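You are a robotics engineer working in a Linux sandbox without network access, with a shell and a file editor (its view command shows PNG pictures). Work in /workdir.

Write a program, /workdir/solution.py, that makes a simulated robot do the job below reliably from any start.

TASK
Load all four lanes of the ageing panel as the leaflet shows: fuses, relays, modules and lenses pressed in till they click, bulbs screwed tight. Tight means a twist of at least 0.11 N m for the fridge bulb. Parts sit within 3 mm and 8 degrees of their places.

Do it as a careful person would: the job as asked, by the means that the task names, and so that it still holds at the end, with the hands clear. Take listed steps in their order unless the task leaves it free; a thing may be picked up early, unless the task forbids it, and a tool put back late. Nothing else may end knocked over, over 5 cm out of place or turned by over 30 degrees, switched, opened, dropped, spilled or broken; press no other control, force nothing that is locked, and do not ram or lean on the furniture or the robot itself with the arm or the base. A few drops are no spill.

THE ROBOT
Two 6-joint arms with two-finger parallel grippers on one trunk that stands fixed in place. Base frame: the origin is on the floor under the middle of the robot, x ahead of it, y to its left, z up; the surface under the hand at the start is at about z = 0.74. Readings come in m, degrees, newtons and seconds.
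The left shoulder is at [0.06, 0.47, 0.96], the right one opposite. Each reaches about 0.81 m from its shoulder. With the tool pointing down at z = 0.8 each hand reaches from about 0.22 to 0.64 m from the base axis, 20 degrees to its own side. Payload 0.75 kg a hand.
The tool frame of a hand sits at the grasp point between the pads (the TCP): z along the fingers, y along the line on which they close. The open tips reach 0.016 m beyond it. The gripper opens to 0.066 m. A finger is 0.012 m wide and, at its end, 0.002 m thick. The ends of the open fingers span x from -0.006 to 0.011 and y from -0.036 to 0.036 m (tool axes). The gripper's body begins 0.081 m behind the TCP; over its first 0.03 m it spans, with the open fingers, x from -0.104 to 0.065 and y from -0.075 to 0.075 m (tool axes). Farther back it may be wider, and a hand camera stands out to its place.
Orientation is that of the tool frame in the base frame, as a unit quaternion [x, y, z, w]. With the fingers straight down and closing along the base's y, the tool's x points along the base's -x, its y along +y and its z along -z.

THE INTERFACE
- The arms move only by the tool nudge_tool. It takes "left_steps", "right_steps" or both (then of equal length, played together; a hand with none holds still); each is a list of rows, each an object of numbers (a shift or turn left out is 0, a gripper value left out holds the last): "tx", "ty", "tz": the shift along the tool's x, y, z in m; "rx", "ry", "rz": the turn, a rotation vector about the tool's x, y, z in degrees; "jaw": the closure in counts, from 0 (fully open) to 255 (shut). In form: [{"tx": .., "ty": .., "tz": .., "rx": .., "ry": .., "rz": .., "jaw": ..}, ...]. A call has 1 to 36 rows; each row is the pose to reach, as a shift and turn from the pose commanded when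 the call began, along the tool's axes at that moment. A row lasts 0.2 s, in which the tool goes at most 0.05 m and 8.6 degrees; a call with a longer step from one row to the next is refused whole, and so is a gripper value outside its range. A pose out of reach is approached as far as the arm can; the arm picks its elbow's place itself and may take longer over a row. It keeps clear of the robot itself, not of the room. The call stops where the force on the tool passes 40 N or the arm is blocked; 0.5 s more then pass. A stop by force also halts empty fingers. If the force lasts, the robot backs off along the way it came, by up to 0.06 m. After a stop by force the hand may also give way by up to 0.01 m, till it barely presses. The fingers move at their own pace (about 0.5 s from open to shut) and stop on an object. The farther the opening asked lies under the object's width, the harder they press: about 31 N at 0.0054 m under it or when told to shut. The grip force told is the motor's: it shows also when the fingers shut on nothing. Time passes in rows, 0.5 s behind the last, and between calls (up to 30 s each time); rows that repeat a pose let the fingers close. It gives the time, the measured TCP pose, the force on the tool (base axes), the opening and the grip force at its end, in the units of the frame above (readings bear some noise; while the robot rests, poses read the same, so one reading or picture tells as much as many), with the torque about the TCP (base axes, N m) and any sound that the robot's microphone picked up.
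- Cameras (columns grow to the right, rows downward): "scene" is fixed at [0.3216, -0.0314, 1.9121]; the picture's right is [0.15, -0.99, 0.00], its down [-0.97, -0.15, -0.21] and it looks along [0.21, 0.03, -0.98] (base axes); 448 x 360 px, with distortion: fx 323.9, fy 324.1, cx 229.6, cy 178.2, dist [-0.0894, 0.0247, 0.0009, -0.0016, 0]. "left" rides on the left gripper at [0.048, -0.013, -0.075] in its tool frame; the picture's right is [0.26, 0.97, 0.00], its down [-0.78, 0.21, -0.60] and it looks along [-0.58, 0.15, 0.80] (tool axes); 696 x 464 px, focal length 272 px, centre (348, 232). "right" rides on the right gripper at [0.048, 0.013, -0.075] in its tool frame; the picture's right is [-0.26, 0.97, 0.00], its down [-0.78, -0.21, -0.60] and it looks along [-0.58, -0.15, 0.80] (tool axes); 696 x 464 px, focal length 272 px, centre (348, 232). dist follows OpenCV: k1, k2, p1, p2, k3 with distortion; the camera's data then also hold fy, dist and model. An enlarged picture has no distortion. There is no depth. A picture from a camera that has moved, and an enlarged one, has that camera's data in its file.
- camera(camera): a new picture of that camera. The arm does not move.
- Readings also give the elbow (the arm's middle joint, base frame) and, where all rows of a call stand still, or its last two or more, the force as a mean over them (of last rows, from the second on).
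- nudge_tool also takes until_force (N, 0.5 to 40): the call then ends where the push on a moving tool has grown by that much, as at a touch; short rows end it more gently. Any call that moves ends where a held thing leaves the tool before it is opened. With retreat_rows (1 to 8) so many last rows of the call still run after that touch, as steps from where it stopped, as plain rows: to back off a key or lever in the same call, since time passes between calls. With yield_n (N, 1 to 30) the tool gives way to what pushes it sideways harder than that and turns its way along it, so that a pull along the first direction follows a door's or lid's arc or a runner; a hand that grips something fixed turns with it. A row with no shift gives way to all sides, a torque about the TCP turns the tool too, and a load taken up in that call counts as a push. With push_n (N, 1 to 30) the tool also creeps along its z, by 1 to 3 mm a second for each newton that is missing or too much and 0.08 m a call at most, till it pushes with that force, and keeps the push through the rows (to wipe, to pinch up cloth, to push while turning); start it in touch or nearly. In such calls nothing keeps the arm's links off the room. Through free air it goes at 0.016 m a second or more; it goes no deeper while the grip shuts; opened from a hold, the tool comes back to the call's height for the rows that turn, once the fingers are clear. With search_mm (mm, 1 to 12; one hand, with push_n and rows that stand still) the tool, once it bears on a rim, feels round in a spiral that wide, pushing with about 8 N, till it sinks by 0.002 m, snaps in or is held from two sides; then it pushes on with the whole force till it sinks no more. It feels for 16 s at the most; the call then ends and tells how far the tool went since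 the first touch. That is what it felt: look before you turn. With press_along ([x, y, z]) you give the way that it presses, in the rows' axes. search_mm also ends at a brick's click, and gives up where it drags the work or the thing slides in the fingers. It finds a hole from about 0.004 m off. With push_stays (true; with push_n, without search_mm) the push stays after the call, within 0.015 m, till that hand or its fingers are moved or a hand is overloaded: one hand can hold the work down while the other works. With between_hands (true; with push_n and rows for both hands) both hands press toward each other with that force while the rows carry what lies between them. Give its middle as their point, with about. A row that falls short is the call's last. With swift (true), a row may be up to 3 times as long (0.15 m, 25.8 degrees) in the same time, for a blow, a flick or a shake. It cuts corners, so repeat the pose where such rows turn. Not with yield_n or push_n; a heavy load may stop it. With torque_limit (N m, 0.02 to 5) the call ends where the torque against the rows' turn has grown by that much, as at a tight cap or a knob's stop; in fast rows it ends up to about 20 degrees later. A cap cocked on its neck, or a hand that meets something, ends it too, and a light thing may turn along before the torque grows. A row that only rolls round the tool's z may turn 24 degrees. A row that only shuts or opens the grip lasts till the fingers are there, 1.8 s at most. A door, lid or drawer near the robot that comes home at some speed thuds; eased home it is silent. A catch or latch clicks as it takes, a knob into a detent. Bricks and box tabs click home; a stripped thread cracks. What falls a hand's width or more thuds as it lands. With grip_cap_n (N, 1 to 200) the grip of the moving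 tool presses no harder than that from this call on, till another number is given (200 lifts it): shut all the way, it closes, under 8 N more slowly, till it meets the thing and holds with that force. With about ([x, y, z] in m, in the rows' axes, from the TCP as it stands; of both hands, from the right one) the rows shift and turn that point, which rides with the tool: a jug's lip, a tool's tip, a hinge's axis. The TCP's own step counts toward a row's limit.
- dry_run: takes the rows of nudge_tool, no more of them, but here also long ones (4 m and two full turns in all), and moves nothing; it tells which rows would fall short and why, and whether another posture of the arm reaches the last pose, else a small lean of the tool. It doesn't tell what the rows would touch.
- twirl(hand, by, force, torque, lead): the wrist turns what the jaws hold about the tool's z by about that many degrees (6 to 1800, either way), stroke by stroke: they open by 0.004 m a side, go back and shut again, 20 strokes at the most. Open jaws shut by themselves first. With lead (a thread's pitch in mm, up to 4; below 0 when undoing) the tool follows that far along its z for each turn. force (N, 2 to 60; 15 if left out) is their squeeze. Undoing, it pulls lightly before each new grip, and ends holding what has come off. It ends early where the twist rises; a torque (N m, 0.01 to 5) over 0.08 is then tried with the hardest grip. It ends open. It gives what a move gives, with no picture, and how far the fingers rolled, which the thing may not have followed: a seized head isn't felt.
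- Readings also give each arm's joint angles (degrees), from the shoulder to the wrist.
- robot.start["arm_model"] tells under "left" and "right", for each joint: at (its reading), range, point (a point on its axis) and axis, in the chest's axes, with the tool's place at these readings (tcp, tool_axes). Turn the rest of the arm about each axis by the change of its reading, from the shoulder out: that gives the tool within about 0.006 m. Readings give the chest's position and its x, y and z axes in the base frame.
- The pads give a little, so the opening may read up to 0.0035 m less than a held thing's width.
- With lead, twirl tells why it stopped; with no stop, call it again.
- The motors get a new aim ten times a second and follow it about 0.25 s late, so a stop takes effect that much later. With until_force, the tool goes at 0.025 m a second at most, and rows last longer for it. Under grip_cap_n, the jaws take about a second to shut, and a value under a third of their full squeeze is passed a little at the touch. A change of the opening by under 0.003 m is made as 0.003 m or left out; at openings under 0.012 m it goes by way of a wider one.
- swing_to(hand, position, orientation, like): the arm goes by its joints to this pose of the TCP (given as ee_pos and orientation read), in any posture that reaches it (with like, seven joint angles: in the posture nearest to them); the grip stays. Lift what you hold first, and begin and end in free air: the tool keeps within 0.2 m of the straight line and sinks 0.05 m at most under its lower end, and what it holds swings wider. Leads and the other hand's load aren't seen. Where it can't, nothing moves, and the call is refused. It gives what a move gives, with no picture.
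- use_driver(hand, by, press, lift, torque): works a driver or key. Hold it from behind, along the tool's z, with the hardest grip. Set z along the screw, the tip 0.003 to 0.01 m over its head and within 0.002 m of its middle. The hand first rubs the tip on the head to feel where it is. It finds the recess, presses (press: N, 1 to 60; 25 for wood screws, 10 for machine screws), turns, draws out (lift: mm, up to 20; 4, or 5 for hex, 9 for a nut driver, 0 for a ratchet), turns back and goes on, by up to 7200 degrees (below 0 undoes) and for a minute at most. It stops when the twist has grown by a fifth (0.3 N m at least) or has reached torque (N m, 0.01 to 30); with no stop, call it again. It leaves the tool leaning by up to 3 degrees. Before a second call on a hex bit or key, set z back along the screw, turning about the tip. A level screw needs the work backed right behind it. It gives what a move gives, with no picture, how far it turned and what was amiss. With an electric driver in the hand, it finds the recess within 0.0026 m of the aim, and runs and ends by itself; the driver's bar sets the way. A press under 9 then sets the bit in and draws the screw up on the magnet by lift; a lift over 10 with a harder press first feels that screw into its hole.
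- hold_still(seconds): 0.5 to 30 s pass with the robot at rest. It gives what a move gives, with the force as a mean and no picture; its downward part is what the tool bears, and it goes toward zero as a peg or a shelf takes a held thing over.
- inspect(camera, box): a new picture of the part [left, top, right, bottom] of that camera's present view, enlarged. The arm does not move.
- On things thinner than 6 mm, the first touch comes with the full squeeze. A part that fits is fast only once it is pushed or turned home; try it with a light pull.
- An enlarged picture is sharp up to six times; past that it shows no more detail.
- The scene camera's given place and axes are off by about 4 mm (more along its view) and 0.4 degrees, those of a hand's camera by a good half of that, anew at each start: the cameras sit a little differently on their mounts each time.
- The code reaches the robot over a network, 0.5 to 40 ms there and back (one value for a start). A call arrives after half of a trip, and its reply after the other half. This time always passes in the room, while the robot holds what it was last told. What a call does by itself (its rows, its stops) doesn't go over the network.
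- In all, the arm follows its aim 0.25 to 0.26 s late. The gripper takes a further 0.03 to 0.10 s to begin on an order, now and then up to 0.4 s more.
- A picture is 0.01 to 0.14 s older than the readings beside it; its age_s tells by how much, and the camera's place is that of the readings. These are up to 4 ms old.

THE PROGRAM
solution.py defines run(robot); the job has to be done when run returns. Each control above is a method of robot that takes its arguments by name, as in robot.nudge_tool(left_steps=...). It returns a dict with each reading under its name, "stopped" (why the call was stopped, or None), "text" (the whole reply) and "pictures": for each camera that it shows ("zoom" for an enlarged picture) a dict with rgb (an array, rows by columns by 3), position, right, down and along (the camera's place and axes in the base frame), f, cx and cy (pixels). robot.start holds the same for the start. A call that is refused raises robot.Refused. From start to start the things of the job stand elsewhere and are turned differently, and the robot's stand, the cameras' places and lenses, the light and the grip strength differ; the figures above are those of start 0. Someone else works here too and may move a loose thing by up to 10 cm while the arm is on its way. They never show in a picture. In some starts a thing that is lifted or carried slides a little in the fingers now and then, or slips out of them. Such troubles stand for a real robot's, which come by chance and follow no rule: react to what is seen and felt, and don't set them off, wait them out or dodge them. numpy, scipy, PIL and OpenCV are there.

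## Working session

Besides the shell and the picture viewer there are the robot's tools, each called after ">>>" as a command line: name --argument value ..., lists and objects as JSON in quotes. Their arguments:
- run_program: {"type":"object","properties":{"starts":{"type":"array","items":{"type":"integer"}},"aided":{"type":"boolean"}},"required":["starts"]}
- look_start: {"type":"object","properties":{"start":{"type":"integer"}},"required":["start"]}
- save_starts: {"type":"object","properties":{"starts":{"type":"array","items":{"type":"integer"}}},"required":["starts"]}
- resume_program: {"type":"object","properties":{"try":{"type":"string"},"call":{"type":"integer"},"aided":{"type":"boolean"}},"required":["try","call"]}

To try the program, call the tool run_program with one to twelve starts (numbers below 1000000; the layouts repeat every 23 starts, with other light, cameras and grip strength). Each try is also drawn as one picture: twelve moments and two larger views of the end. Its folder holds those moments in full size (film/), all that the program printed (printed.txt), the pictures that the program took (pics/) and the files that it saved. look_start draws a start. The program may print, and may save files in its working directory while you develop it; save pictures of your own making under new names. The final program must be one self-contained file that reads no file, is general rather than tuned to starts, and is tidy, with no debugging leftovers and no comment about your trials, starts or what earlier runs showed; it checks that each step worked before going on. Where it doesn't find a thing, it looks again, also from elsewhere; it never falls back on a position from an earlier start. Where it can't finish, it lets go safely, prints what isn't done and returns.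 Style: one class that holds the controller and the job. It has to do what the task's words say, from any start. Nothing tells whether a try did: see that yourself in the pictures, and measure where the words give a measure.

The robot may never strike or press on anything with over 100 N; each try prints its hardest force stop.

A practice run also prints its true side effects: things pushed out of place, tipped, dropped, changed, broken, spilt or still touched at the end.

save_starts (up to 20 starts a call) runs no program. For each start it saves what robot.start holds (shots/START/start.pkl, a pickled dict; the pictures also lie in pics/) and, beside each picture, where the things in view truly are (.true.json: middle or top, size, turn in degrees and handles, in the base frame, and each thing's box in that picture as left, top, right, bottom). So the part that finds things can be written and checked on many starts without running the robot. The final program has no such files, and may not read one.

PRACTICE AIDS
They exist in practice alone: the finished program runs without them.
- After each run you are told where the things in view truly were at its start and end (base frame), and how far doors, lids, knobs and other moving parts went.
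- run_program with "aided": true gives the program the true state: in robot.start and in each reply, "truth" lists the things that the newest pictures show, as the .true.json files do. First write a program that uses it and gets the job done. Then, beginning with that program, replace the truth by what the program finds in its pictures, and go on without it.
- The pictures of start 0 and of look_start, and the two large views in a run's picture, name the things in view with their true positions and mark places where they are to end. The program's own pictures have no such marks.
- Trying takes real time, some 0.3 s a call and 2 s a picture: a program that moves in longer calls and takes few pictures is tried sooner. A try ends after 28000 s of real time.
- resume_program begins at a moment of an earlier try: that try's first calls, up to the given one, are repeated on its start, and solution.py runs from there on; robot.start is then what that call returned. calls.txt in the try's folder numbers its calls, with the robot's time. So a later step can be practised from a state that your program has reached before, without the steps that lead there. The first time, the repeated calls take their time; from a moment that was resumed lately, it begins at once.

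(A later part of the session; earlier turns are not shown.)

```bash
cd /workdir; cat src/a_geo.py; cat src/c_parts.py
```

```text
"""Loads the four lanes of the ageing panel: fuses, relays, modules, lenses and bulbs."""
from types import SimpleNamespace as Record

import cv2
import numpy as np
from scipy.spatial import ConvexHull
from scipy.spatial.transform import Rotation

MM = 1e-3
DEG = np.pi / 180
UP = np.array([0.0, 0.0, 1.0])
TABLE_Z = 0.74


# ---------------------------------------------------------------- poses

def rx(a):
    c, s = np.cos(a), np.sin(a)
    return np.array([[1, 0, 0], [0, c, -s], [0, s, c]])


def ry(a):
    c, s = np.cos(a), np.sin(a)
    return np.array([[c, 0, s], [0, 1, 0], [-s, 0, c]])


def rz(a):
    c, s = np.cos(a), np.sin(a)
    return np.array([[c, -s, 0], [s, c, 0], [0, 0, 1]])


def rotm(v):
    return Rotation.from_rotvec(v).as_matrix()


def rotvec(R):
    return Rotation.from_matrix(R).as_rotvec()


def pose(R=np.eye(3), p=(0, 0, 0)):
    T = np.eye(4)
    T[:3, :3], T[:3, 3] = R, p
    return T


def inv(T):
    return pose(T[:3, :3].T, -T[:3, :3].T @ T[:3, 3])


def apply(T, points):
    return np.asarray(points) @ T[:3, :3].T + T[:3, 3]


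def shifted(T, shift):
    return pose(T[:3, :3], T[:3, 3] + shift)


def exp6(d):
    return pose(rotm(d[3:]), d[:3])


def log6(T):
    return np.r_[T[:3, 3], rotvec(T[:3, :3])]


def adjoint(T):
    R = T[:3, :3]
    return np.block([[R, np.cross(T[:3, 3], R.T).T], [np.zeros((3, 3)), R]])


def between(A, B, step, turn):
    """Poses from A (left out) to B, at most so far and so much turned from one to the next."""
    shift, spin = B[:3, 3] - A[:3, 3], rotvec(B[:3, :3] @ A[:3, :3].T)
    n = int(max(np.linalg.norm(shift) / step, np.linalg.norm(spin) / turn)) + 1
    return [pose(rotm(spin * t) @ A[:3, :3], A[:3, 3] + shift * t) for t in np.arange(1, n + 1) / n]


def mm_deg(shift, turn):
    return np.r_[np.broadcast_to(shift, 3) * MM, np.broadcast_to(turn, 3) * DEG]


def tool(p, yaw=0.0, lean=0.0):
    """A hand's pose: fingers down, leaning ahead by so many degrees, then turned about the vertical."""
    return pose(rz(yaw * DEG) @ ry(-lean * DEG) @ np.diag([-1.0, 1, -1]), p)


# ---------------------------------------------------------------- arms

SIDE = {"left": -1.0, "right": 1.0}
SHOULDER = {hand: np.array([0.06, -0.47 * side, 0.96]) for hand, side in SIDE.items()}
UPPER_ARM, CRANK, FOREARM, HAND = np.hypot(0.3, 0.05955), np.arctan2(0.05955, 0.3), 0.3, 0.1997
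JOINT_LOW = np.array([-175, -104, 2, -175, -105, -175]) * DEG
JOINT_HIGH = np.array([175, 70, 178, 175, 126, 175]) * DEG
FRICTION = np.array([0.12, 0.85, 0.42, 0.22, 0.22, 0.2]) * DEG
STIFFNESS = np.array([70.0, 265, 270, 25, 100, 10])
MOUNT = {"left": exp6([0.048, -0.013, -0.0753, -0.544, -0.417, 1.264]),
         "right": exp6([0.048, 0.013, -0.0753, -0.449, -0.5815, 1.7595])}
JAW_SPAN = 0.0661


def chain(hand, q):
    """The tool's pose at these joint angles, with each joint's axis and a point on it."""
    side, shoulder = SIDE[hand], SHOULDER[hand]
    waist = rz(side * q[0])
    elbow = shoulder + UPPER_ARM * (waist @ ry(q[1] + CRANK))[:, 2]
    forearm = waist @ ry(q[1] + q[2]) @ rz(side * q[3])
    wrist = elbow + FOREARM * forearm[:, 2]
    R = forearm @ ry(q[4]) @ rz(side * q[5])
    axes = [side * UP, waist[:, 1], waist[:, 1], side * forearm[:, 2], forearm[:, 1], side * R[:, 2]]
    return pose(R, wrist + HAND * R[:, 2]), np.array(axes), np.array([shoulder, shoulder, elbow, wrist, wrist, wrist])


def fk(hand, q):
    return chain(hand, q)[0]


def jacobian(hand, q, point):
    """How a point that rides with the tool shifts, and how the tool turns, with each joint."""
    _, axes, origins = chain(hand, q)
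    return np.vstack([np.cross(axes, point - origins).T, axes.T])


def ik(hand, T):
    """Joint angles for a pose of the tool, elbow up; None beyond the arm's length."""
    side = SIDE[hand]
    d = T[:3, 3] - HAND * T[:3, 2] - SHOULDER[hand]
    cos = (d @ d - UPPER_ARM ** 2 - FOREARM ** 2) / (2 * UPPER_ARM * FOREARM)
    if abs(cos) > 1:
        return None
    bend, bearing = np.arccos(cos), np.arctan2(d[1], d[0])
    lift = np.arctan2(np.hypot(d[0], d[1]), d[2]) - np.arctan2(FOREARM * np.sin(bend), UPPER_ARM + FOREARM * cos)
    M = (rz(bearing) @ ry(lift + bend)).T @ T[:3, :3]
    return np.array([side * bearing, lift - CRANK, bend + CRANK, side * np.arctan2(M[1, 2], M[0, 2]),
                     np.arccos(np.clip(M[2, 2], -1, 1)), side * np.arctan2(M[2, 1], -M[2, 0])])


def sag(hand, q):
    """How far the joints hang below their aims under the arm's weight."""
    T = fk(hand, q)
    reach = np.linalg.norm((T[:3, 3] - HAND / 2 * T[:3, 2] - SHOULDER[hand])[:2])
    return np.array([0, 1.1 + 3.1 * (reach - 0.5), 0.5, 0, 0, 0]) * DEG



# ---------------------------------------------------------------- the parts, about their middles and turned as when seated

def bevelled(x, y, low, high, bevel):
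    inner = (low + bevel, high - bevel)
    return np.vstack([box(x, y - bevel, inner), box(x - bevel, y, inner), box(x - bevel, y - bevel, (low, high))])


def fuse_model(glossy=False):
    def barrel(rings):
        return lathe(rings)[:, [0, 2, 1]]
    cap = barrel([(7, 15.18), (7, 24.4), (5.9, 25.5)])
    return model([solid(barrel([(6.79, -15.18), (6.79, 15.18)]), (252, 246, 240), (190, 180, 150)),
                  solid(barrel([(6.85, -3.14), (6.85, 3.14)]), (215, 90, 82), (165, 65, 42)),
                  *(solid(cap * [1, end, 1], (182, 182, 180), (124, 134, 115), glossy) for end in (1, -1))])


def relay_model(top, side):
    return model([solid(bevelled(11, 14, -18, -10.8, 0.8), (215, 205, 185), (165, 155, 132)),
                  solid(bevelled(11.02, 14.02, -12.9, 18, 1.4), top, side)], creases=False)


def module_model():
    return model([solid(bevelled(22, 13.03, -6.5, 6.5, 1), (238, 237, 234), (195, 197, 191)),
                  solid(box(18.9, 10, (5.5, 6.65)), (62, 126, 80), (62, 126, 80)),
                  *(solid(box(3.3, 3.3, (6.5, 8.3)) + [x, 0, 0], (238, 221, 88), (170, 170, 65))
                    for x in (-11.9, 0, 11.9))])


def lens_model(top, side):
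    return model([solid(box(27.18, 18.22, (-11.3, 11.3)), top, side)])


def bulb_model(top, glass, collar, glossy=False):
    dome = [(12.6 * np.cos(a), 18.6 + 12.9 * np.sin(a)) for a in np.array([0, 20, 40, 60, 78]) * DEG]
    return model([solid(lathe([(12.6, 3.6), *dome]), top, glass, glossy),
                  solid(lathe([(11.3, -6.8), (12.6, -5.2), (12.6, 3.6)]), collar, collar, glossy),
                  solid(lathe([(6.6, -13.3), (10.2, -6.8)]), collar, collar, glossy),
                  solid(lathe([(4, -31), (6.6, -27.5), (6.6, -13.3)]), (140, 140, 140), (127, 128, 131), glossy)])


FUSE_RACK = model([solid(box(30, 19, (-13.3, -7)), (250, 212, 50), (200, 165, 30))])
BULB_RACK = model([solid(box(19, 32, (-36, -31)), (165, 165, 175), (120, 124, 128)),
                   solid(lathe([(12.1, -31), (12.1, -17.3)]), (160, 160, 168), (118, 124, 126)),
                   solid(lathe([(8, -18), (8, -17.25)]), (60, 60, 60), (60, 60, 60))])


def rest(R, height, rack=None):
    """A way in which a part may lie, with the height of its middle over the table."""
    return Record(R=R, height=height * MM, rack=rack)


def box_rests(x, y, z):
    return [rest(np.eye(3), z), rest(ry(np.pi / 2), x), rest(rx(np.pi / 2), y), rest(rx(np.pi), z)]


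def grasp(point, yaw, lean, past=0.0):
    """The tool's pose with its fingertips at a point, or so far past it."""
    T = tool((0, 0, 0), yaw, lean)
    return shifted(T, point - T[:3, :3] @ (TIP - past * UP))


def part_kind(name, shape, half, rests, marks, grip, yaws, turns, seat, rim, perch, past=0.0, near=None):
    """half: half its size. marks: colours that give it away, and the width of that patch. grip: the fingertips'
    height over its middle. yaws: from where it is taken. turns: at how many turns it looks the same. seat: x and z
    of its middle on the panel. rim, perch: how far over that it lies when it misses and before it clicks.
    near: its look from close by, if that is another."""
    half = np.array(half) * MM
    grasps = np.array([grasp(grip * MM * UP, yaw, lean, past) for yaw in yaws for lean in range(-180, 180, 5)])
    return Record(name=name, shape=shape, near=near or shape, half=half, rests=rests,
                  marks=tone(np.array(marks[:-1], float)), patch=marks[-1] * MM,
                  grasps=grasps, widths=2 * np.abs(grasps[:, :3, 1]) @ half,
                  turns=[pose(rz(2 * np.pi * k / turns)) for k in range(turns)],
                  seat=np.array([seat[0], 0, seat[1]]) * MM, rim=rim * MM, perch=perch * MM)


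def relay_kind(name, top, side):
    return part_kind(name, relay_model(top, side), (11, 14, 18), box_rests(11, 14, 18), (top, side, 18),
                     3, (0, 90, 180, 270), 1, (RELAY_X, 18), 8.9, 3)


def lens_kind(name, top, side):
    return part_kind(name, lens_model(top, side), (27.2, 18.2, 11.3), box_rests(27.2, 18.2, 11.3), (top, side, 32),
                     2, (0, 90, 180, 270), 1, (MODULE_X, 11.3), 5.2, 3)


FUSE = part_kind("fuse", fuse_model(), (6.8, 25.5, 6.8), [rest(np.eye(3), 13.3, FUSE_RACK), rest(np.eye(3), 6.9)],
                 ((215, 90, 82), (165, 65, 42), 6), -1, (90,), 2, (FUSE_X, 10.7), 5.8, 5.8, near=fuse_model(True))
BLUE_RELAY = relay_kind("blue relay", (82, 126, 217), (49, 83, 138))
BLACK_RELAY = relay_kind("black relay", (69, 70, 70), (44, 51, 47))
MODULE = part_kind("module", module_model(), (22, 13, 6.5), box_rests(22, 13, 6.5),
                   ((62, 126, 80), (150, 180, 85), (225, 220, 95), 14), 2.5, (0, 90, 180, 270), 1,
                   (MODULE_X, 6.5), 5.2, 2.5)
CLEAR_LENS = lens_kind("clear lens", (200, 203, 202), (160, 172, 164))
ORANGE_LENS = lens_kind("orange lens", (243, 165, 63), (176, 109, 39))
BULB_WAIST, BULB_PAST = 0.011, 0.007
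BULB = part_kind("bulb", bulb_model((245, 242, 226), (219, 213, 185), (210, 211, 204)), (12.7, 12.7, 31),
                 [rest(np.eye(3), 36, BULB_RACK), rest(ry(np.pi / 2), 12.7)], ((245, 242, 226), (219, 213, 185), 20),
                 BULB_WAIST / MM, (0,), 24, (LAMP_X, 34.7), 17.4, 8.3, BULB_PAST,
                 bulb_model((130, 126, 100), (130, 126, 100), (170, 170, 170), True))
KINDS = (FUSE, BLUE_RELAY, BLACK_RELAY, MODULE, CLEAR_LENS, ORANGE_LENS, BULB)
LEAFLET = ([FUSE] * 4, [BLUE_RELAY, BLACK_RELAY, BLACK_RELAY, BLUE_RELAY], [MODULE] * 4,
           [CLEAR_LENS, ORANGE_LENS] * 2, [BULB] * 4)


# ---------------------------------------------------------------- finding parts

TABLE_LOW, TABLE_HIGH = np.array([0.22, -0.72]), np.array([0.82, 0.5])


def on_level(view, uv, z):
    """Where the rays of these pixels meet a level plane."""
    rays = rays_of(view, uv) @ view.T[:3, :3].T
    return view.T[:3, 3] + rays * (z - view.T[2, 3]) / np.minimum(rays[:, 2:], -1e-3)


def over_table(points):
    return ((points[..., :2] > TABLE_LOW) & (points[..., :2] < TABLE_HIGH)).all(-1)


def grid(xs, ys):
    return np.stack(np.meshgrid(xs, ys), -1).reshape(-1, 2)


def balance(view):
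    """The picture's tones, shifted so that the table has its usual colour."""
    tones = tone(cv2.GaussianBlur(view.rgb, (0, 0), 0.8))
    uv = grid(*(np.arange(0, n, 6) for n in view.size))
    seen = tones[uv[:, 1], uv[:, 0]][over_table(on_level(view, uv, TABLE_Z))] - tone(TABLE_COLOUR)
    shift = np.zeros(3, np.float32)
    for width in (0.22, 0.12, 0.06):
        near = seen[np.linalg.norm((seen - shift) * [0.35, 1, 1], axis=1) < width]
        if len(near) > 50:
            shift = np.median(near, axis=0)
    return tones - shift


def unlike(a, b):
    """How unlike two tones are, from 0 to 1; shade counts for little."""
    d = ((a - b) * [0.55, 1, 1]) ** 2
    allowed = 0.055 + 0.2 * np.linalg.norm((b - tone(np.full(3, 170.0))) * [0.55, 1, 1], axis=-1)
    return d.sum(-1) / (d.sum(-1) + allowed ** 2)


def patches(view, kind):
    """Pixels in the middle of patches that have a kind's colours, the best first."""
    like = 1 - np.min([unlike(view.tones, mark) for mark in kind.marks], axis=0)
    width = kind.patch * view.f / (view.T[2, 3] - TABLE_Z) * abs(view.T[2, 2]) ** 0.5
    like = cv2.GaussianBlur(like.astype(np.float32), (0, 0), width / 3)
    side = 2 * int(width) + 1
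    v, u = np.nonzero((like == cv2.dilate(like, np.ones((side, side)))) & (like > 0.3))
    return np.c_[u, v][np.argsort(-like[v, u])].astype(float)


def likeness(view, shape, T, others):
    """How much better the picture is explained with a thing at this pose than without it, up to 1."""
    uv = project(view, apply(T, np.vstack(shape.ends)))
    border = 0.15 * np.ptp(uv, axis=0).min()
    low, high = np.maximum(uv.min(0) - border, 0), np.minimum(uv.max(0) + border, view.size - 1)
    if (high - low < 4).any():
        return -1.0
    uv = grid(*np.linspace(low, high, 26).T)
    depth, colour = cast(view, uv, [(shape, T)])
    behind, ground = cast(view, uv, others)
    shown, beside = depth < behind, np.isinf(depth) & np.isinf(behind)
    if shown.sum() < 0.4 * np.isfinite(depth).sum() + 10:
        return -1.0
    seen = lookup(view.tones, uv)
    gain = np.minimum(unlike(seen[shown], tone(ground[shown])), 0.8) - unlike(seen[shown], tone(colour[shown]))
    spill = unlike(seen[beside], np.median(seen[shown], axis=0)) < np.minimum(unlike(seen[beside], tone(TABLE_COLOUR)), 0.5)
    return float(gain.mean() / 0.8 - 0.8 * spill.sum() / (len(spill) + 20))


def in_camera(view, things):
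    """Things given in the base frame, and the fingers, as a view's camera has them."""
    return [(shape, inv(view.T) @ T) for shape, T in things] + view.fingers


def lay_part(view, kind, T, spread, things, rack=None):
    """Fits a part near a pose; the spread is given in the base frame."""
    into_camera, others = inv(view.T), in_camera(view, things)
    under = [] if rack is None else [(rack, into_camera @ T)]
    found = fit(view, kind.shape, into_camera @ T, adjoint(into_camera) @ spread, others + under)
    found.like = likeness(view, kind.shape, found.T, others)
    found.score = found.share + found.like
    if rack is not None:
        found.score += 0.3 * min(likeness(view, rack, found.T, [(kind.shape, found.T), *others]), 0.2)
    found.T, found.rack, found.kind = view.T @ found.T, rack, kind
    return found


def lay_closely(view, shape, T, spread, things, wide=True):
    """Fits a part that is close to the camera and in the hand's shade: by its colours, then by any edges."""
    into_camera, others = inv(view.T), in_camera(view, things)
    spread = adjoint(into_camera) @ spread
    rough = fit(view, shape, into_camera @ T, spread, others, wide)
    found = fit(view, Record(**vars(shape) | {"glossy": shape.glossy | True}), rough.T, spread / 2, others, False)
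    found.T, found.like = view.T @ found.T, rough.share
    return found


def surer(found, others):
    """A fit, unless one of the others is clearly better."""
    return max([found, *others], key=lambda other: other.share + 0.03 * (other is found))


def is_round(kind, T):
    """Whether turning about the vertical makes no difference to a part."""
    return kind is BULB and T[2, 2] > 0.9


def examine(view, kind, uv, rests, things):
    """The best fit of a part of this kind to a patch of the picture."""
    into_camera, fits = inv(view.T), []
    for way in rests:
        p = on_level(view, uv[None], TABLE_Z + way.height + 0.4 * min(way.height, kind.half.max()) * (kind is not FUSE))[0]
        p[2] = TABLE_Z + way.height
        yaws = [0] if is_round(kind, way.R) else np.arange(-90, 90 if way.R[2, 2] ** 2 > 0.5 else 270, 22.5)
        guesses = [pose(rz(yaw * DEG) @ way.R, p) for yaw in yaws]
        likes = np.array([likeness(view, kind.shape, into_camera @ T, view.fingers) for T in guesses])
        spread = spread_at(pose(p=p), (4, 4, 0), (0, 0, 12 * (len(yaws) > 1)))
        fits += [lay_part(view, kind, guesses[k], spread, things, way.rack) for k in np.argsort(-likes)[:2]
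                 if likes[k] > (-0.45 if kind is MODULE else -0.1)]
    return max(fits, key=lambda found: found.score, default=None)


# ---------------------------------------------------------------- room for the hand

MAP_LOW, MAP_SIZE = np.array([0.0, -0.85]), (1000, 1500)
ROBOT_PLATE = (model([solid(box((0, 220), 700, (0, 40)), (60, 60, 60))]), pose(p=TABLE_Z * UP))
HAND_BODY = [box((20, 67), 30, (-115, -78)), box(35, 76, (-115, -81)), box((-105, 0), 35, (-150, -105))]


def relief(things):
    """A map of heights in steps of a millimetre, each thing a little widened."""
    heights = np.full(MAP_SIZE[::-1], TABLE_Z, np.float32)
    bodies = [apply(T, body.V) for shape, T in [ROBOT_PLATE, *things] for body in shape.solids]
    for V in sorted(bodies, key=lambda V: V[:, 2].max()):
        corners = cv2.convexHull(np.round((V[:, :2] - MAP_LOW) / MM).astype(np.int32))
        cv2.fillConvexPoly(heights, corners, float(V[:, 2].max()))
    return cv2.dilate(heights, np.ones((3, 3)))


def height_at(heights, points):
    cell = np.clip((points[..., :2] - MAP_LOW) / MM + 0.5, 0, np.array(MAP_SIZE) - 1).astype(int)
    return heights[cell[..., 1], cell[..., 0]]


def skin(corners, spacing):
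    """Points spread over the surface of a convex body."""
    points = []
    for A, B, C in corners[ConvexHull(corners).simplices]:
        n = int(max(np.linalg.norm([A - B, B - C, C - A], axis=1)) / spacing) + 1
        points += [A + (i * (B - A) + j * (C - A)) / n for i in range(n + 1) for j in range(n + 1 - i)]
    points = np.array(points)
    spaced = points[np.unique(np.round(points / spacing), axis=0, return_index=True)[1]]
    return np.vstack([corners, spaced])


FINGER_SKIN = np.vstack([skin(FINGER[0], 5), skin(FINGER[1], 12)]) * MM
BODY_SKIN = np.vstack([skin(corners, 14) for corners in HAND_BODY]) * MM


def hand_points(*openings):
    """Points on the hand, in the tool's frame, with the fingers at these openings."""
    return np.vstack([BODY_SKIN, *((FINGER_SKIN + [0, opening / 2, 0]) * [1, side, 1]
                                   for opening in openings for side in (1, -1))])


def clearance(heights, points, T):
    """How far these points of the hand are over the things below; those far from the tips need more room."""
    placed = apply(T, points)
    return (placed[:, 2] - height_at(heights, placed) + 0.04 * np.minimum(points[:, 2], 0)).min()


def awkwardness(q):
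    """How ill a posture suits fine work: near the arm's full length, a straight wrist or a joint's end."""
    if q is None or (q < JOINT_LOW + 4 * DEG).any() or (q > JOINT_HIGH - 4 * DEG).any():
        return np.inf
    lift, bend, wrist = q[1] / DEG, (q[2] - CRANK) / DEG, q[4] / DEG
    if bend < 20 or wrist < 9:
        return np.inf
    excess = [(55 - bend) / 14, (bend - 130) / 12, (25 - wrist) / 9, (lift - 60) / 10,
              *(np.abs(q[[3, 5]]) / DEG - 100) / 35]
    return float((np.maximum(excess, 0) ** 2).sum())
```

```bash
cd /workdir; cat src/b_vis.py; cat src/x_dev.py; cat dev/full.py; cat dev/embed.py; cat dev/brief.py; ls runs | tail -20; nproc
```

```text
# ---------------------------------------------------------------- shapes, in mm

def solid(corners, top, side=None, glossy=False):
    """A convex body from its corners, with the colours that it shows facing up and facing sideways.
    A glossy body mirrors what is near it, so any step of tone counts as its edge."""
    V = np.array(corners, float) * MM
    hull = ConvexHull(V)
    planes, face = np.unique(hull.equations.round(6) + 0.0, axis=0, return_inverse=True)
    edges = [(*np.delete(triangle, k), face[i], face[j]) for i, triangle in enumerate(hull.simplices)
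             for k, j in enumerate(hull.neighbors[i]) if i < j and face[i] != face[j]]
    middle = (V.min(0) + V.max(0)) / 2
    return Record(V=V, planes=planes, edges=np.array(edges), middle=middle, glossy=glossy,
                  radius=np.linalg.norm(V - middle, axis=1).max(), top=np.array(top, float),
                  side=0.68 * np.array(top) if side is None else np.array(side, float))


def model(solids, creases=True):
    """Solids gathered into one thing, with the ends of all edges and the planes that meet there."""
    ends = [np.vstack([s.V[s.edges[:, k]] for s in solids]) for k in (0, 1)]
    faces = [np.vstack([s.planes[s.edges[:, k]] for s in solids]) for k in (2, 3)]
    sharp = creases & ((faces[0][:, :3] * faces[1][:, :3]).sum(1) < 0.8)
    return Record(solids=solids, ends=ends, faces=faces, sharp=sharp, middle=np.array([s.middle for s in solids]),
                  radius=np.array([s.radius for s in solids]),
                  glossy=np.concatenate([[s.glossy] * len(s.edges) for s in solids]))


def box(x, y, z):
    """The corners of a box; a single number for x or y is a half width."""
    x, y = (np.array([-v, v]) if np.isscalar(v) else v for v in (x, y))
    return np.array([(a, b, c) for a in x for b in y for c in np.atleast_1d(z)], float)


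def lathe(rings, sides=24):
    a = np.arange(sides) * 2 * np.pi / sides
    return np.vstack([np.c_[r * np.cos(a), r * np.sin(a), np.full(sides, z)] for r, z in rings])


def wall(outer, thick, height, crown, chamfer, run):
    """A wall across x with a chamfer on its inner side."""
    profile = [(outer, 0), (outer, height), (outer - crown, height), (outer - thick, height - chamfer),
               (outer - thick, 0)]
    return np.array([(x, y, z) for x, z in profile for y in run])


def frame(half_x, half_y, thick, *profile):
    """The four walls of a socket."""
    across = wall(half_x, thick, *profile, (-half_y, half_y))
    along = wall(half_y, thick, *profile, (thick - half_x, half_x - thick))[:, [1, 0, 2]]
    return [across, across * [-1, 1, 1], along, along * [1, -1, 1]]


LANES = (105, 35, -35, -105)
LAMP_X, RELAY_X, FUSE_X, MODULE_X = 77.04, 28.82, -13.12, -65.09


def panel_model():
    """The bare panel, about the middle of the board's top."""
    solids = [solid(box(103.14, 149.85, (-2.64, 0)), (160, 72, 62)),
              solid(np.vstack([box(106.9, 154.75, (-26, -6.4)), box(103.15, 151, -2.64)]),
                    (200, 200, 205), (125, 130, 135))]
    for y in LANES:
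        lamp, relay, fuse, module = (np.array([x, y, 0]) for x in (LAMP_X, RELAY_X, FUSE_X, MODULE_X))
        solids += [solid(box(13.86, 21.97, (0, 1.98)) + lamp, (240, 236, 226)),
                   solid(lathe([(13.54, 1), (13.54, 21.08)]) + lamp, (252, 250, 246), (178, 170, 162)),
                   solid(lathe([(7.12, 20), (7.12, 21.1)]) + lamp, (85, 62, 22), (85, 62, 22)),
                   solid(box((-68.96, 80.75), (y - 31.08, y - 27.92), (-1, 0.05)), (200, 115, 60), (200, 115, 60))]
        solids += [solid(w + relay, (185, 190, 200)) for w in frame(14.54, 17.56, 3.1, 8.9, 1.8, 2.43)]
        solids += [solid(w + module, (250, 245, 228), (195, 180, 155))
                   for w in frame(24.71, 15.72, 2.29, 5.2, 1.63, 1.63)]
        jaw = wall(10.39, 2.92, 13.76, 1.63, 2.8, (14.46, 23.55))
        for end in (1, -1):
            solids += [solid(w * [1, end, 1] + fuse, (205, 160, 60), (125, 55, 18))
                       for w in (jaw, jaw * [-1, 1, 1], box(7.47, (14.46, 23.55), (0, 3.78)))]
            solids.append(solid(box(5.73, (26.42, 29.11), (0, 8.46)) * [1, end, 1] + fuse, (68, 68, 72), (35, 30, 30)))
    return model(solids)


FINGER = [np.array(corners) for corners in (
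    [(-0.7, -0.1, 15.2), (-0.7, 0.8, 15.2), (9, 0.4, 16.3), (9, 1.3, 16.3), (-20.8, 5.5, -40.2), (-20.8, 22.5, -40.2),
     (20.4, 8.2, -40.2), (20.4, 25.3, -40.2), (-26.5, 7.1, -55.7), (-26.5, 24.1, -55.7), (23.6, 10.4, -55.7),
     (23.6, 27.4, -55.7)],
    [(-14, 7.9, -55.7), (-14, 24.9, -55.7), (-14, 9.8, -71.1), (-14, 26.9, -71.1), (20.2, 8.1, -39.1),
     (20.2, 25.1, -39.1), (29.6, 10, -49.3), (29.6, 27, -49.3), (29.6, 11.4, -60.8), (29.6, 28.4, -60.8),
     (14.2, 11.7, -71.1), (14.2, 28.7, -71.1)])]
TIP = np.array([4.2, 0, 15.7]) * MM
TIP_CORNERS = np.array([(-0.7, 0, 15.2), (9, 0, 16.3)]) * MM


def finger_model(opening):
    """Both fingers in the tool's frame."""
    return model([solid((corners + [0, opening / 2 / MM, 0]) * [1, side, 1], (38, 40, 40), (38, 40, 40))
                  for side in (1, -1) for corners in FINGER])


# ---------------------------------------------------------------- laying shapes on pictures

TABLE_COLOUR = np.array([143.0, 174, 154])
TONE_AXES = np.array([[0.2, 0.2, 0.2], [0.7, -0.7, 0], [0.4, 0.4, -0.8]])


def tone(rgb):
    """Lightness and two hues on a log scale, so that light and colour cast only shift them."""
    return (np.log(rgb + 12.0) @ TONE_AXES.T).astype(np.float32)


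def project(view, points):
    return points[..., :2] / np.maximum(points[..., 2:], 1e-3) * view.f + view.centre


def rays_of(view, uv):
    return np.c_[(uv - view.centre) / view.f, np.ones(len(uv))]


def lookup(image, uv):
    flat = uv.reshape(-1, uv.shape[-2], 2).astype(np.float32)
    found = cv2.remap(image, flat, None, cv2.INTER_LINEAR, borderMode=cv2.BORDER_REPLICATE)
    return found.reshape(*uv.shape[:-1], -1)


def cast(view, uv, things):
    """Depth and colour at these pixels of things given as (model, pose in the camera's frame)."""
    rays = rays_of(view, uv)
    unit = rays / np.linalg.norm(rays, axis=1)[:, None]
    depth, colour = np.full(len(rays), np.inf), np.tile(TABLE_COLOUR, (len(rays), 1))
    for shape, T in things:
        R, eye, middles = T[:3, :3], inv(T)[:3, 3], apply(T, shape.middle)
        outside = (middles ** 2).sum(1) - shape.radius ** 2
        near = middles @ unit.T > np.where(outside > 0, np.sqrt(np.abs(outside)), -np.inf)[:, None]
        for i in np.flatnonzero(near.any(1)):
            body, k = shape.solids[i], np.flatnonzero(near[i])
            normals = body.planes[:, :3] @ R.T
            slope = rays[k] @ normals.T
            slope[np.abs(slope) < 1e-12] = 1e-12
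            t = -(body.planes[:, :3] @ eye + body.planes[:, 3]) / slope
            entries = np.where(slope < 0, t, -np.inf)
            face, entry = entries.argmax(1), entries.max(1)
            hit = (entry < np.where(slope > 0, t, np.inf).min(1)) & (entry > 0) & (entry < depth[k])
            depth[k[hit]] = entry[hit]
            upward = np.clip(normals[face[hit]] @ view.T[2, :3], 0, 1)
            colour[k[hit]] = body.side + upward[:, None] * (body.top - body.side)
    return depth, colour


def outline(view, shape, T, others, spacing=3.0, gap=1.3, most=900):
    """Points on a model's visible edges, with the step of tone to be expected across each."""
    eye = np.r_[inv(T)[:3, 3], 1]
    front = [planes @ eye > 0 for planes in shape.faces]
    shown = (front[0] != front[1]) | (front[0] & shape.sharp)
    A, B = (apply(T, end[shown]) for end in shape.ends)
    rough = np.linalg.norm(A - B, axis=1) / np.maximum((A[:, 2] + B[:, 2]) / 2, 0.05) * view.f
    exact = np.linalg.norm(project(view, A) - project(view, B), axis=1)
    length = np.minimum(np.where(np.minimum(A[:, 2], B[:, 2]) > 0.02, exact, rough), 3000)
    stops = np.cumsum(length)
    at = np.arange(spacing / 2, stops[-1], spacing)
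    k = np.searchsorted(stops, at)
    P = B[k] + ((stops[k] - at) / length[k])[:, None] * (A - B)[k]
    uv = project(view, P)
    keep = np.flatnonzero((P[:, 2] > 0.02) & ((uv > 3) & (uv < view.size - 4)).all(1))
    keep = keep[::1 + len(keep) // (4 * most)]
    k, P, uv = k[keep], P[keep], uv[keep]
    normal = (project(view, P + 1e-3 * (B - A)[k]) - uv)[:, ::-1] * [1, -1]
    normal /= np.linalg.norm(normal, axis=1)[:, None] + 1e-12
    depth, colour = cast(view, np.vstack([uv, uv + gap * normal, uv - gap * normal]), [(shape, T), *others])
    _, plus, minus = tone(colour).reshape(3, -1, 3)
    size = np.linalg.norm(plus - minus, axis=1)
    keep = np.flatnonzero((depth[:len(P)] > P[:, 2] - 0.15 * MM) & (size > 0.13))
    if len(keep) > most:
        keep = keep[np.linspace(0, len(keep) - 1, most).astype(int)]
    return Record(P=P[keep], uv=uv[keep], normal=normal[keep], size=size[keep],
                  glossy=shape.glossy[shown][k][keep], step=(plus - minus)[keep] / size[keep, None])


def agreement(seen, edge):
    """How well steps of tone in the picture agree with the expected ones, from 0 to 1."""
    size = np.linalg.norm(seen, axis=-1)
    along = np.maximum((seen * edge.step).sum(-1), 0)
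    cos = along / (size + 1e-6)
    return np.where(edge.glossy, size / (size + 0.1), cos * cos * along / (along + 0.05 + 0.15 * edge.size))


def edge_marks(view, edge, reach):
    """For each point of an outline the likeliest offsets of its edge in the picture, and their weights."""
    offsets = np.arange(-reach - 2, reach + 3.0)
    line, tangent = edge.uv + offsets[:, None, None] * edge.normal, edge.normal[:, ::-1] * [1, -1]
    rgb = sum(lookup(view.rgb, line + k * tangent) for k in (-1.2, 0, 1.2)) / 3
    tones, slope = tone(rgb), np.linalg.norm(rgb[2:] - rgb[:-2], axis=-1)
    before, here, after = slope[:-2], slope[1:-1], slope[2:]
    weight = agreement(tones[4:] - tones[:-4], edge) * ((here > before) & (here >= after))
    weight *= np.clip(here / (0.03 * rgb[2:-2].mean(-1) + 2) - 1, 0, 1)
    at = offsets[2:-2, None] + 0.5 * (before - after) / np.minimum(before - 2 * here + after, -1e-6)
    best = np.argsort(-weight, axis=0)[:4]
    return np.take_along_axis(at, best, 0).T, np.take_along_axis(weight, best, 0).T


def edge_jacobian(view, edge):
    """How far each point of an outline moves across its edge as the thing shifts and turns."""
    across = np.c_[edge.normal, -(edge.normal * edge.P[:, :2]).sum(1) / edge.P[:, 2]] * view.f / edge.P[:, 2:]
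    return np.c_[across, np.cross(edge.P, across)]


def spread_at(T, shift, turn):
    """Ways in which a pose may be off, by so many mm and degrees along and about the axes of frame T."""
    size = mm_deg(shift, turn)
    return (adjoint(T) * size)[:, size > 0]


def search(view, shape, guess, spread, others, blurs=(5, 3, 1.8)):
    """The mix of the spread's columns under which the outline agrees best with the blurred picture."""
    rng, n = np.random.default_rng(0), spread.shape[1]
    best, mixes = np.zeros(n), rng.normal(size=(1500, n)) * 1.2
    mixes[0] = 0
    for blur in blurs:
        shift = exp6(spread @ best)
        edge = outline(view, shape, shift @ guess, others, spacing=4, gap=max(1.3, blur / 2), most=260)
        if len(edge.P) < 10:
            break
        image = tone(cv2.GaussianBlur(view.rgb, (0, 0), blur))
        points = apply(inv(shift), edge.P).astype(np.float32)
        J = edge_jacobian(view, edge) @ spread
        scatter = np.linalg.cholesky(np.linalg.inv(J.T @ J / len(J) / (0.5 * blur) ** 2 + 6 * np.eye(n)))
        for _ in range(3):
            moves = (mixes @ spread.T).astype(np.float32)
            uv = project(view, points @ rotm(-moves[:, 3:]).astype(np.float32) + moves[:, None, :3])
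            seen = lookup(image, uv + blur * edge.normal) - lookup(image, uv - blur * edge.normal)
            elite = mixes[np.argsort(0.002 * (mixes ** 2).sum(1) - agreement(seen, edge).mean(1))[:24]]
            best = elite[0]
            one, other = elite[rng.integers(24, size=(2, 400))]
            mixes = np.vstack([elite, elite[(24 * rng.random(400) ** 2).astype(int)]
                               + 0.4 * (one - other) * rng.random((400, 1))
                               + rng.normal(size=(400, n)) @ scatter.T / np.sqrt(n / 2)])
    return best


def fit(view, shape, guess, spread, others=(), wide=True):
    """Lays a model on a picture: its pose in the camera's frame and the share of its edges that were found."""
    n = spread.shape[1]
    mix = search(view, shape, guess, spread, others) if wide else np.zeros(n)
    for reach in (8, 4, 3):
        edge = outline(view, shape, exp6(spread @ mix) @ guess, others)
        if len(edge.P) < 12:
            return Record(T=guess, share=0.0, count=0, info=np.zeros((6, 6)), edge=edge)
        at, weight = edge_marks(view, edge, reach)
        J6 = edge_jacobian(view, edge)
        J, change = J6 @ spread, np.zeros(n)
        for width in np.geomspace(reach / 2, max(0.6, reach / 6), 8):
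            w = weight * np.exp(-0.5 * ((at - (J @ change)[:, None]) / width) ** 2)
            w *= min(1.0, 60 / len(J)) / (0.6 * width) ** 2 / (w.sum(1, keepdims=True) + 0.15)
            change = np.linalg.solve(J.T @ (J * w.sum(1)[:, None]) + np.eye(n), J.T @ (w * at).sum(1) - mix)
        mix = mix + change
    edge.hit = (weight * (np.abs(at - (J @ change)[:, None]) < 1.2)).max(1) > 0.25
    return Record(T=exp6(spread @ mix) @ guess, share=edge.hit.mean(), count=int(edge.hit.sum()),
                  info=J6.T @ (J6 * w.sum(1)[:, None]), edge=edge)


# ================= development only
import pickle, time, os
np.set_printoptions(precision=3, suppress=True, linewidth=220)
LOGF = None
VIEWS = []
def log(*a):
    global LOGF
    if LOGF is None: LOGF = open('dev.txt', 'w')
    print(*a, file=LOGF, flush=True)
def md(v): return (np.asarray(v) / mm_deg(1, 1)).round(2)
def extra(r):
    skip = ('left', 'right', 'chest', 'time')
    return ' / '.join(l for l in r['text'].split('\n') if not l.startswith(skip) or 'joints allow' not in l and ':' not in l[:24])
CAP = [1400]
class Abort(BaseException): pass
class Spy:
    def __init__(s, robot): s.r = robot; s.start = robot.start; s.Refused = robot.Refused; s.n = 0
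    def __getattr__(s, name):
        def f(**k):
            r = getattr(s.r, name)(**k); s.n += 1; s.last = r
            if s.n > CAP[0]: raise Abort('cap')
            if name in ('camera', 'inspect') and 'heard' in r['text']: log('   #%d' % s.n, 'picture w 0 0', [l for l in r['text'].split('\n') if 'heard' in l])
            if name not in ('camera', 'inspect'):
                h = k.get('hand') or ('left' if 'left_steps' in k else 'right')
                o = {a: (np.round(b, 3).tolist() if isinstance(b, list) else b) for a, b in k.items() if 'steps' not in a and a not in ('hand', 'position', 'orientation', 'like')}
                log('   #%d' % s.n, name[:2], h[0], len(k.get(h + '_steps', [])), o or '', 't', r['time'], 'p', *(np.array(r[h + '_ee_pos']) * 1e3).round(1), 'F', *np.round(r[h + '_force']).astype(int), 'M', *r[h + '_moment'], 'w', round(r[h + '_grip_width'] * 1e3, 1), r[h + '_grip_force'], extra(r))
            return r
        return f
class Dev(PanelLoader):
    def __init__(s, robot): super().__init__(Spy(robot))
    def look(s, camera, window=None):
        v = super().look(camera, window); v.n = s.robot.n
        VIEWS.append({k: a for k, a in vars(v).items() if k not in ('rgb', 'fingers', 'tones')} | {'opening': s.opening(camera) if camera in SIDE else 0, 'tag': getattr(s, 'tag', ''), 'truth': s.robot.last.get('truth')})
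        return v
    def sight(s, view, thing, others=()):
        g = s.expected(view, thing)[0]; f = super().sight(view, thing, others)
        if f: VIEWS[-1].setdefault('fits', []).append(Record(edge=f.edge))
        log('   sight', view.n, thing, None if f is None else ('%.2f %d' % (f.share, f.count), md(log6(f.T @ inv(g)))))
        return f
    def note(s, what, *a):
        if what in ('find', 'held', 'home'):
            p, f, T = a; log('  ', what, p.kind.name, '%.2f %.2f' % (f.share, f.like), md(np.r_[(f.T - T)[:3, 3], rotvec(f.T[:3, :3] @ T[:3, :3].T)]), 'at', (f.T[:3, 3] * 1e3).round(1), [(t['centre'], t['yaw'], t['tilt']) for t in VIEWS[-1]['truth'] or [] if p.kind.name in t['name'] and np.linalg.norm(t['centre'] - f.T[:3, 3]) < 0.022] or '')
            VIEWS[-1].setdefault('fits', []).append(Record(edge=f.edge))
        elif what == 'plan':
            c = a[0]
            if c is None: return log('PLAN none')
            ang = lambda T: 'yaw %.0f lean %.0f q %s' % (np.arctan2(-T[0, 1], T[1, 1]) / DEG, np.arcsin(-T[2, 0]) / DEG, (s.joints_for(c.hand, T) / DEG).round().astype(int).tolist())
            log('PLAN', c.part.kind.name, c.hand, 'cost %.1f' % c.cost, 'from', c.part.T[:3, 3], ang(c.part.T @ c.turn @ c.grasp), 'to', c.socket, c.to[:3, 3], ang(c.to @ c.grasp))
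        else: log('  ', what, *[md(x) if isinstance(x, np.ndarray) and x.shape == (6,) else x for x in a])
        if what == 'TROUBLE':
            s.troubles = getattr(s, 'troubles', []) + [a[0]]
            if s.fatal(s.troubles): raise Abort(a[0])
    def fatal(s, t): return len(t) > 3 or t[-1] != 'pick' or s.held is not None
    def save(s):
        pickle.dump(dict(views=VIEWS, errors=s.errors, cov=s.covariance, sightings=s.sightings, parts=[dict(vars(p), kind=KINDS.index(p.kind), rack=p.rack is not None) for p in s.parts]), open('state.pkl', 'wb'))
    def begin(s, hands=SIDE):
        for h in SIDE: s.swing(h, ASIDE[h]); s.parked.add(h)
        s.sight(s.look_down_at(PANEL_GUESS[:3, 3], 0.19), 'panel')
        for h in hands:
            s.calibrate(h); s.swing(h, ASIDE[h])
        log('errors', s.errors / SPREAD, 'sd', np.sqrt(np.diag(s.covariance)) / SPREAD); log('panel', log6(s.panel_pose()) * 1e3)
    def lag(s, h):
        q = s.read_joints(h); return ((q - ik(h, s.aim[h]) - sag(h, q)) / DEG).round(2)
    def truth(s, name):
        return [t for t in s.robot.start['truth'] if t['name'] == name]

def run(robot):
    d=Dev(robot)
    try: go(d)
    except Abort as e: log('   NOTE ABORT', e); print('ABORT', e)
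    finally: d.save()
def go(d):
    d.load()
import sys,base64,zlib; sys.path.insert(0,'/workdir/dev')
from rv import *
S=pickle.load(open(find(sys.argv[1])+'/state.pkl','rb')); S['views']=[]
print('import base64,zlib\nOLD=pickle.loads(zlib.decompress(base64.b64decode(%r)))'%base64.b64encode(zlib.compress(pickle.dumps(S))))
print('''def restore(d):
    d.errors=OLD['errors']; d.covariance=OLD['cov']; d.sightings=OLD['sightings']
    for p in OLD.get('parts',[]):
        p=Record(**p); p.kind=KINDS[p.kind]; p.rack=p.kind.rests[0].rack if p.rack else None; d.parts.append(p)
        if p.rack: d.racks.append((p.rack,p.T))
        if p.T[2,3]<0.3: d.held=p
''')
import sys,re,glob
def find(run):
    a=str(run).split(':'); return sorted(glob.glob('/workdir/runs/%03d_*%s'%(int(a[0]),'start'+a[1] if len(a)>1 else '')))[-1]
def nums(s): return [float(x) for x in re.findall(r'-?\d+\.?\d*(?:e-?\d+)?',s)]
line='';n=0;out=[]
for l in open(find(sys.argv[1])+'/dev.txt'):
    l=re.sub(r' +',' ',l.strip()); w=l.split(' ')[0]
    v=nums(l.split('[',1)[1].split(']')[0]) if '[' in l and w in('off','pressed','home','find','held','twist') else None
    if l.startswith('#'):
        n=int(w[1:])
        for k,t in (('snap','SNAP'),('thud','THUD'),('pop','POP'),('left the tool','SLIP'),('passed its limit','FSTOP'),('leant','LEANT'),('crack','CRACK'),('out of reach','REACH')):
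            if k in l.split(' w ')[-1]: line+=' '+t
    elif w=='=====': out.append(line); line='== '+l[6:]
    elif w=='PLAN':
        m=re.findall(r'yaw (-?\d+) lean (-?\d+)',l); h=re.search(r'(left|right) cost (\S+)',l); to=re.search(r' to (\w+)',l)
        out.append(line); line='  #%d '%n+('none' if not h else '%s c%s %s/%s>%s %s/%s:'%(h.group(1)[0],h.group(2),*m[0],to.group(1),*m[1]))
    elif w=='find':
        sh=re.search(r'(-?\d\.\d\d) (-?\d\.\d\d)',l).groups(); line+=' f(%s,%s)'%sh
    elif w=='held':
        sh=float(re.search(r'(-?\d\.\d\d) ',l).group(1))
        if sh<0.45 or max(map(abs,v[:3]))>2.5 or max(map(abs,v[3:]))>4: line+=' h(%.2f|%.0f,%.0f,%.0f|%.0f,%.0f,%.0f)'%(sh,*v)
    elif w=='off': line+=' [%.1f %.1f %.1f]'%tuple(v[:3])
    elif w=='pressed': line+=' p%s:%.1f'%(l.split()[1],-v[2])
    elif w=='home': line+=' H(%s|%.1f %.1f %.1f|%.0f %.0f %.0f)'%(re.search(r'(\d\.\d\d) ',l).group(1),*v)
    elif w=='bulb': line+=' z'+l.split()[1]
    elif w=='twist': line+='/'+l.split()[1]
    elif w in('TROUBLE','stroke','NOTE'): line+=' '+l
out.append(line)
a=int(sys.argv[2]) if len(sys.argv)>2 else 0; b=int(sys.argv[3]) if len(sys.argv)>3 else 999
print('\n'.join(o[:int(sys.argv[4]) if len(sys.argv)>4 else 330] for o in out[1:][a:b]))
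026_start0
027_start0
028_start0
029_start0
030_start0
031_start0
032_start0
033_start0
034_start0
035_start0
035_start1
035_start2
035_start3
036_start0
037_start0
037_start1
037_start2
037_start3
037_start4
037_start5
2
```

```bash
cd /workdir; for s in 0 1 2 3 4 5; do echo "--- $s"; python3 dev/brief.py 37:$s 0 999 420 | awk '/lens/{f=1} /== bulb/{f=0} f'; done
```

```text
--- 0
== orange lens 3
  #426 r c2.8 -15/25>3 -0/25: f(1.00,1.00) [1.6 0.8 5.8] [1.2 -0.6 4.2] [-0.3 -0.6 4.6] p12:4.6 p20:0.1 H(1.00|-0.2 0.1 0.6|-0 -0 0) p12:0.4 p20:0.5 p27:0.7 FSTOP p33:-0.0 H(1.00|0.0 0.2 0.6|-0 -0 -0) p12:0.2 p20:0.3 p27:0.4 FSTOP p33:-0.9 H(1.00|-0.4 -0.4 0.6|-0 -0 0)
== clear lens 2
  #493 r c2.4 4/15>2 -0/15: f(1.00,1.00) [-1.7 0.2 4.3] [-0.9 -0.6 1.0] p12:1.1 p20:0.3 H(0.99|-0.7 -0.5 0.4|-0 -0 0) p12:0.3 p20:0.2 p27:0.3 FSTOP p33:-0.1 H(1.00|-0.8 -0.5 0.5|0 -0 0) p12:0.3 p20:0.3 p27:0.4 FSTOP p33:0.0 H(1.00|-0.2 0.6 0.5|0 -0 0)
== orange lens 1
  #551 r c2.5 14/20>1 -0/20: f(0.99,1.00) [-0.2 1.9 5.8] [1.1 -1.1 5.2] p12:2.9 p20:0.9 H(0.99|2.3 0.1 2.9|-0 5 1) p12:0.4 p20:0.4 p27:0.4 FSTOP p33:0.1 H(1.00|1.5 0.1 3.2|0 5 1) p12:3.1 p20:3.1 p27:3.1 FSTOP p33:2.7 H(1.00|0.1 -0.0 0.7|-0 0 -1)
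== clear lens 0
  #607 r c4.5 88/30>0 90/30: f(1.00,1.00) [1.7 -0.1 5.9] [1.4 -0.1 5.7] [0.5 0.3 5.5] p12:0.9 [-0.2 0.3 5.2] p12:5.3 p20:0.3 H(1.00|0.3 -0.1 0.2|0 1 0) p12:0.4 p20:0.6 p27:0.6 FSTOP p33:0.1 H(0.99|0.1 0.4 0.0|0 0 0) p12:0.3 p20:0.4 p27:0.4 FSTOP p33:-0.0 H(1.00|0.0 0.4 0.2|0 1 0)
--- 1
== orange lens 3
  #429 r c2.4 19/15>3 -1/15: f(0.99,0.96) [-0.4 -0.4 1.8] p12:1.1 SNAP p20:0.7 H(1.00|-0.2 -0.0 0.8|-0 0 -0)
== clear lens 2
  #453 r c2.4 -9/15>2 -1/15: f(1.00,1.00) [0.6 0.1 5.1] p12:3.0 p20:0.3 H(1.00|1.9 0.2 2.8|0 5 0) p12:0.4 p20:0.7 p27:1.0 p33:1.1 H(1.00|1.5 -0.1 3.0|0 5 -0) p12:0.7 p20:3.5 p27:3.7 FSTOP p33:1.7 H(0.99|-0.1 -0.1 0.4|-0 -0 -1)
== orange lens 1
  #505 r c3.1 -7/30>1 -1/30: f(1.00,1.00) [0.5 1.0 5.7] p12:1.4 [-0.4 -0.4 1.7] SNAP p12:1.6 H(1.00|-0.2 -0.0 0.6|0 -0 0)
== clear lens 0
  #539 r c3.6 -31/30>0 -1/30: f(1.00,1.00) [-0.1 1.4 6.5] [-0.1 1.1 6.4] [-0.6 -0.5 1.0] p12:0.4 p20:0.4 H(1.00|-0.7 0.1 0.3|0 -0 1) p12:0.4 p20:0.5 p27:0.6 FSTOP p33:-6.9 H(1.00|-0.3 0.5 0.4|0 -0 0) p12:0.5 p20:0.8 FSTOP p27:-5.7 H(1.00|0.0 0.2 0.2|0 -0 1)
--- 2
== orange lens 3
  #546 r c3.7 -16/35>3 0/35: f(1.00,1.00) [0.5 1.7 5.5] [-0.5 -0.8 0.5] p12:0.3 p20:0.0 H(1.00|0.3 0.3 0.4|-0 -1 -0) p12:0.4 p20:0.4 FSTOP p27:0.1 H(1.00|0.1 -0.5 0.4|-0 -0 -0) p12:0.3 p20:0.3 FSTOP p27:-5.0 H(1.00|-0.4 -0.1 0.3|0 -1 -1)
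== clear lens 2
  #600 r c2.5 17/20>2 0/20: f(1.00,1.00) TROUBLE pick
  #645 r c2.4 22/15>2 0/15: f(0.99,0.99) FSTOP TROUBLE pick
  #695 r c3.6 18/20>2 0/20: f(0.60,0.57) TROUBLE pick
  #734 r c3.6 18/20>2 0/20: f(0.60,0.58) TROUBLE pick NOTE ABORT pick
--- 3
== orange lens 3
  #476 r c2.7 19/25>3 -0/25: f(1.00,1.00) [0.6 1.3 5.6] [-0.8 -0.7 0.8] p12:0.6 p20:0.1 H(1.00|-0.4 -0.4 0.4|-0 -0 -0) FSTOP p12:0.1 p20:0.2 p27:0.3 FSTOP p33:-1.7 H(1.00|0.2 -0.6 0.5|-0 -0 0) p12:0.3 p20:0.5 FSTOP p27:0.0 H(1.00|0.3 0.1 0.5|-0 -0 0)
== clear lens 2
  #535 r c2.4 4/15>2 -0/15: f(1.00,1.00) [-0.7 -0.5 0.2] p12:0.3 p20:0.1 H(0.99|-0.5 -0.5 0.2|0 -0 -0) p12:0.2 p20:0.4 p27:0.5 FSTOP p33:-0.1 H(1.00|0.2 -0.5 0.3|0 -0 -0) FSTOP p12:0.3 p20:0.4 p27:0.5 FSTOP p33:-0.1 H(1.00|0.2 -0.6 0.3|0 -0 -0)
== orange lens 1
  #578 r c2.4 28/15>1 -0/15: f(1.00,0.96) [-0.7 -0.5 1.4] p12:1.0 p20:0.2 H(1.00|0.3 0.4 0.6|0 0 0) p12:0.4 p20:0.5 p27:0.6 FSTOP p33:-0.2 H(0.80|-3.5 0.1 2.3|1 -11 -0) TROUBLE home NOTE ABORT home
--- 4
== orange lens 3
  #488 r c2.5 11/10>3 0/10: f(1.00,0.84) [-0.1 0.0 1.6] SNAP p12:1.3 H(1.00|-0.2 0.0 0.8|-0 0 -0)
== clear lens 2
  #509 r c2.4 16/15>2 0/15: f(1.00,1.00) [-0.5 -0.5 0.5] p12:0.6 p20:0.1 H(1.00|-0.1 -0.3 0.3|0 -0 -0) p12:0.2 p20:0.2 p27:0.3 FSTOP p33:-1.4 H(1.00|-0.4 -0.2 0.2|0 -0 1) p12:0.1 p20:0.2 p27:0.2 FSTOP p33:-0.3 H(1.00|-0.2 0.1 0.4|0 -0 0)
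== orange lens 1
  #554 r c2.5 -14/20>1 0/20: f(1.00,1.00) [-0.3 -0.6 2.8] SNAP p12:2.5 H(1.00|-0.2 0.0 0.6|0 -0 -0)
== clear lens 0
  #576 r c4.4 1/25>0 0/25: f(0.99,0.99) [-0.5 -0.5 2.2] p12:2.0 p20:0.3 H(1.00|-0.6 0.5 0.1|-0 -0 -0) p12:0.2 p20:0.4 p27:0.3 FSTOP p33:-0.2 H(1.00|-0.5 -0.3 0.1|0 -0 0) p12:0.2 p20:0.3 p27:0.3 FSTOP p33:-0.6 H(1.00|0.1 0.4 0.2|0 -0 0)
--- 5
== orange lens 3
  #427 r c3.0 -23/30>3 0/30: f(1.00,1.00) [-0.2 -0.7 0.9] p12:1.1 p20:0.1 H(1.00|0.3 -0.7 0.5|-0 -0 0) FSTOP p12:-0.2 H(1.00|0.1 -0.2 0.3|-0 -0 0) p12:0.3 p20:0.3 p27:0.3 FSTOP p33:0.1 H(1.00|0.4 0.2 0.3|-0 -0 0)
== clear lens 2
  #467 r c2.4 -2/15>2 0/15: f(1.00,1.00) [0.3 -1.1 4.8] p12:1.2 p20:2.2 H(1.00|-0.1 0.0 1.4|-0 -0 -1) SNAP p12:1.6 H(1.00|-0.1 -0.1 0.3|0 -0 -0)
== orange lens 1
  #500 r c2.4 -17/15>1 0/15: f(1.00,0.99) [1.2 -0.9 5.1] [1.4 -0.9 5.1] [0.7 0.6 5.4] p12:2.9 p20:0.3 H(1.00|1.6 0.6 2.8|0 5 -0) p12:0.3 p20:0.4 FSTOP p27:2.4 H(1.00|-0.3 0.5 0.4|0 0 0) p12:0.2 p20:0.2 FSTOP p27:0.1 H(1.00|0.4 0.1 0.4|0 -0 0)
== clear lens 0
  #563 r c3.8 14/30>0 0/30: f(1.00,1.00) [0.6 0.4 5.3] SNAP p12:4.8 H(1.00|-0.0 0.2 0.2|0 -0 0)
```

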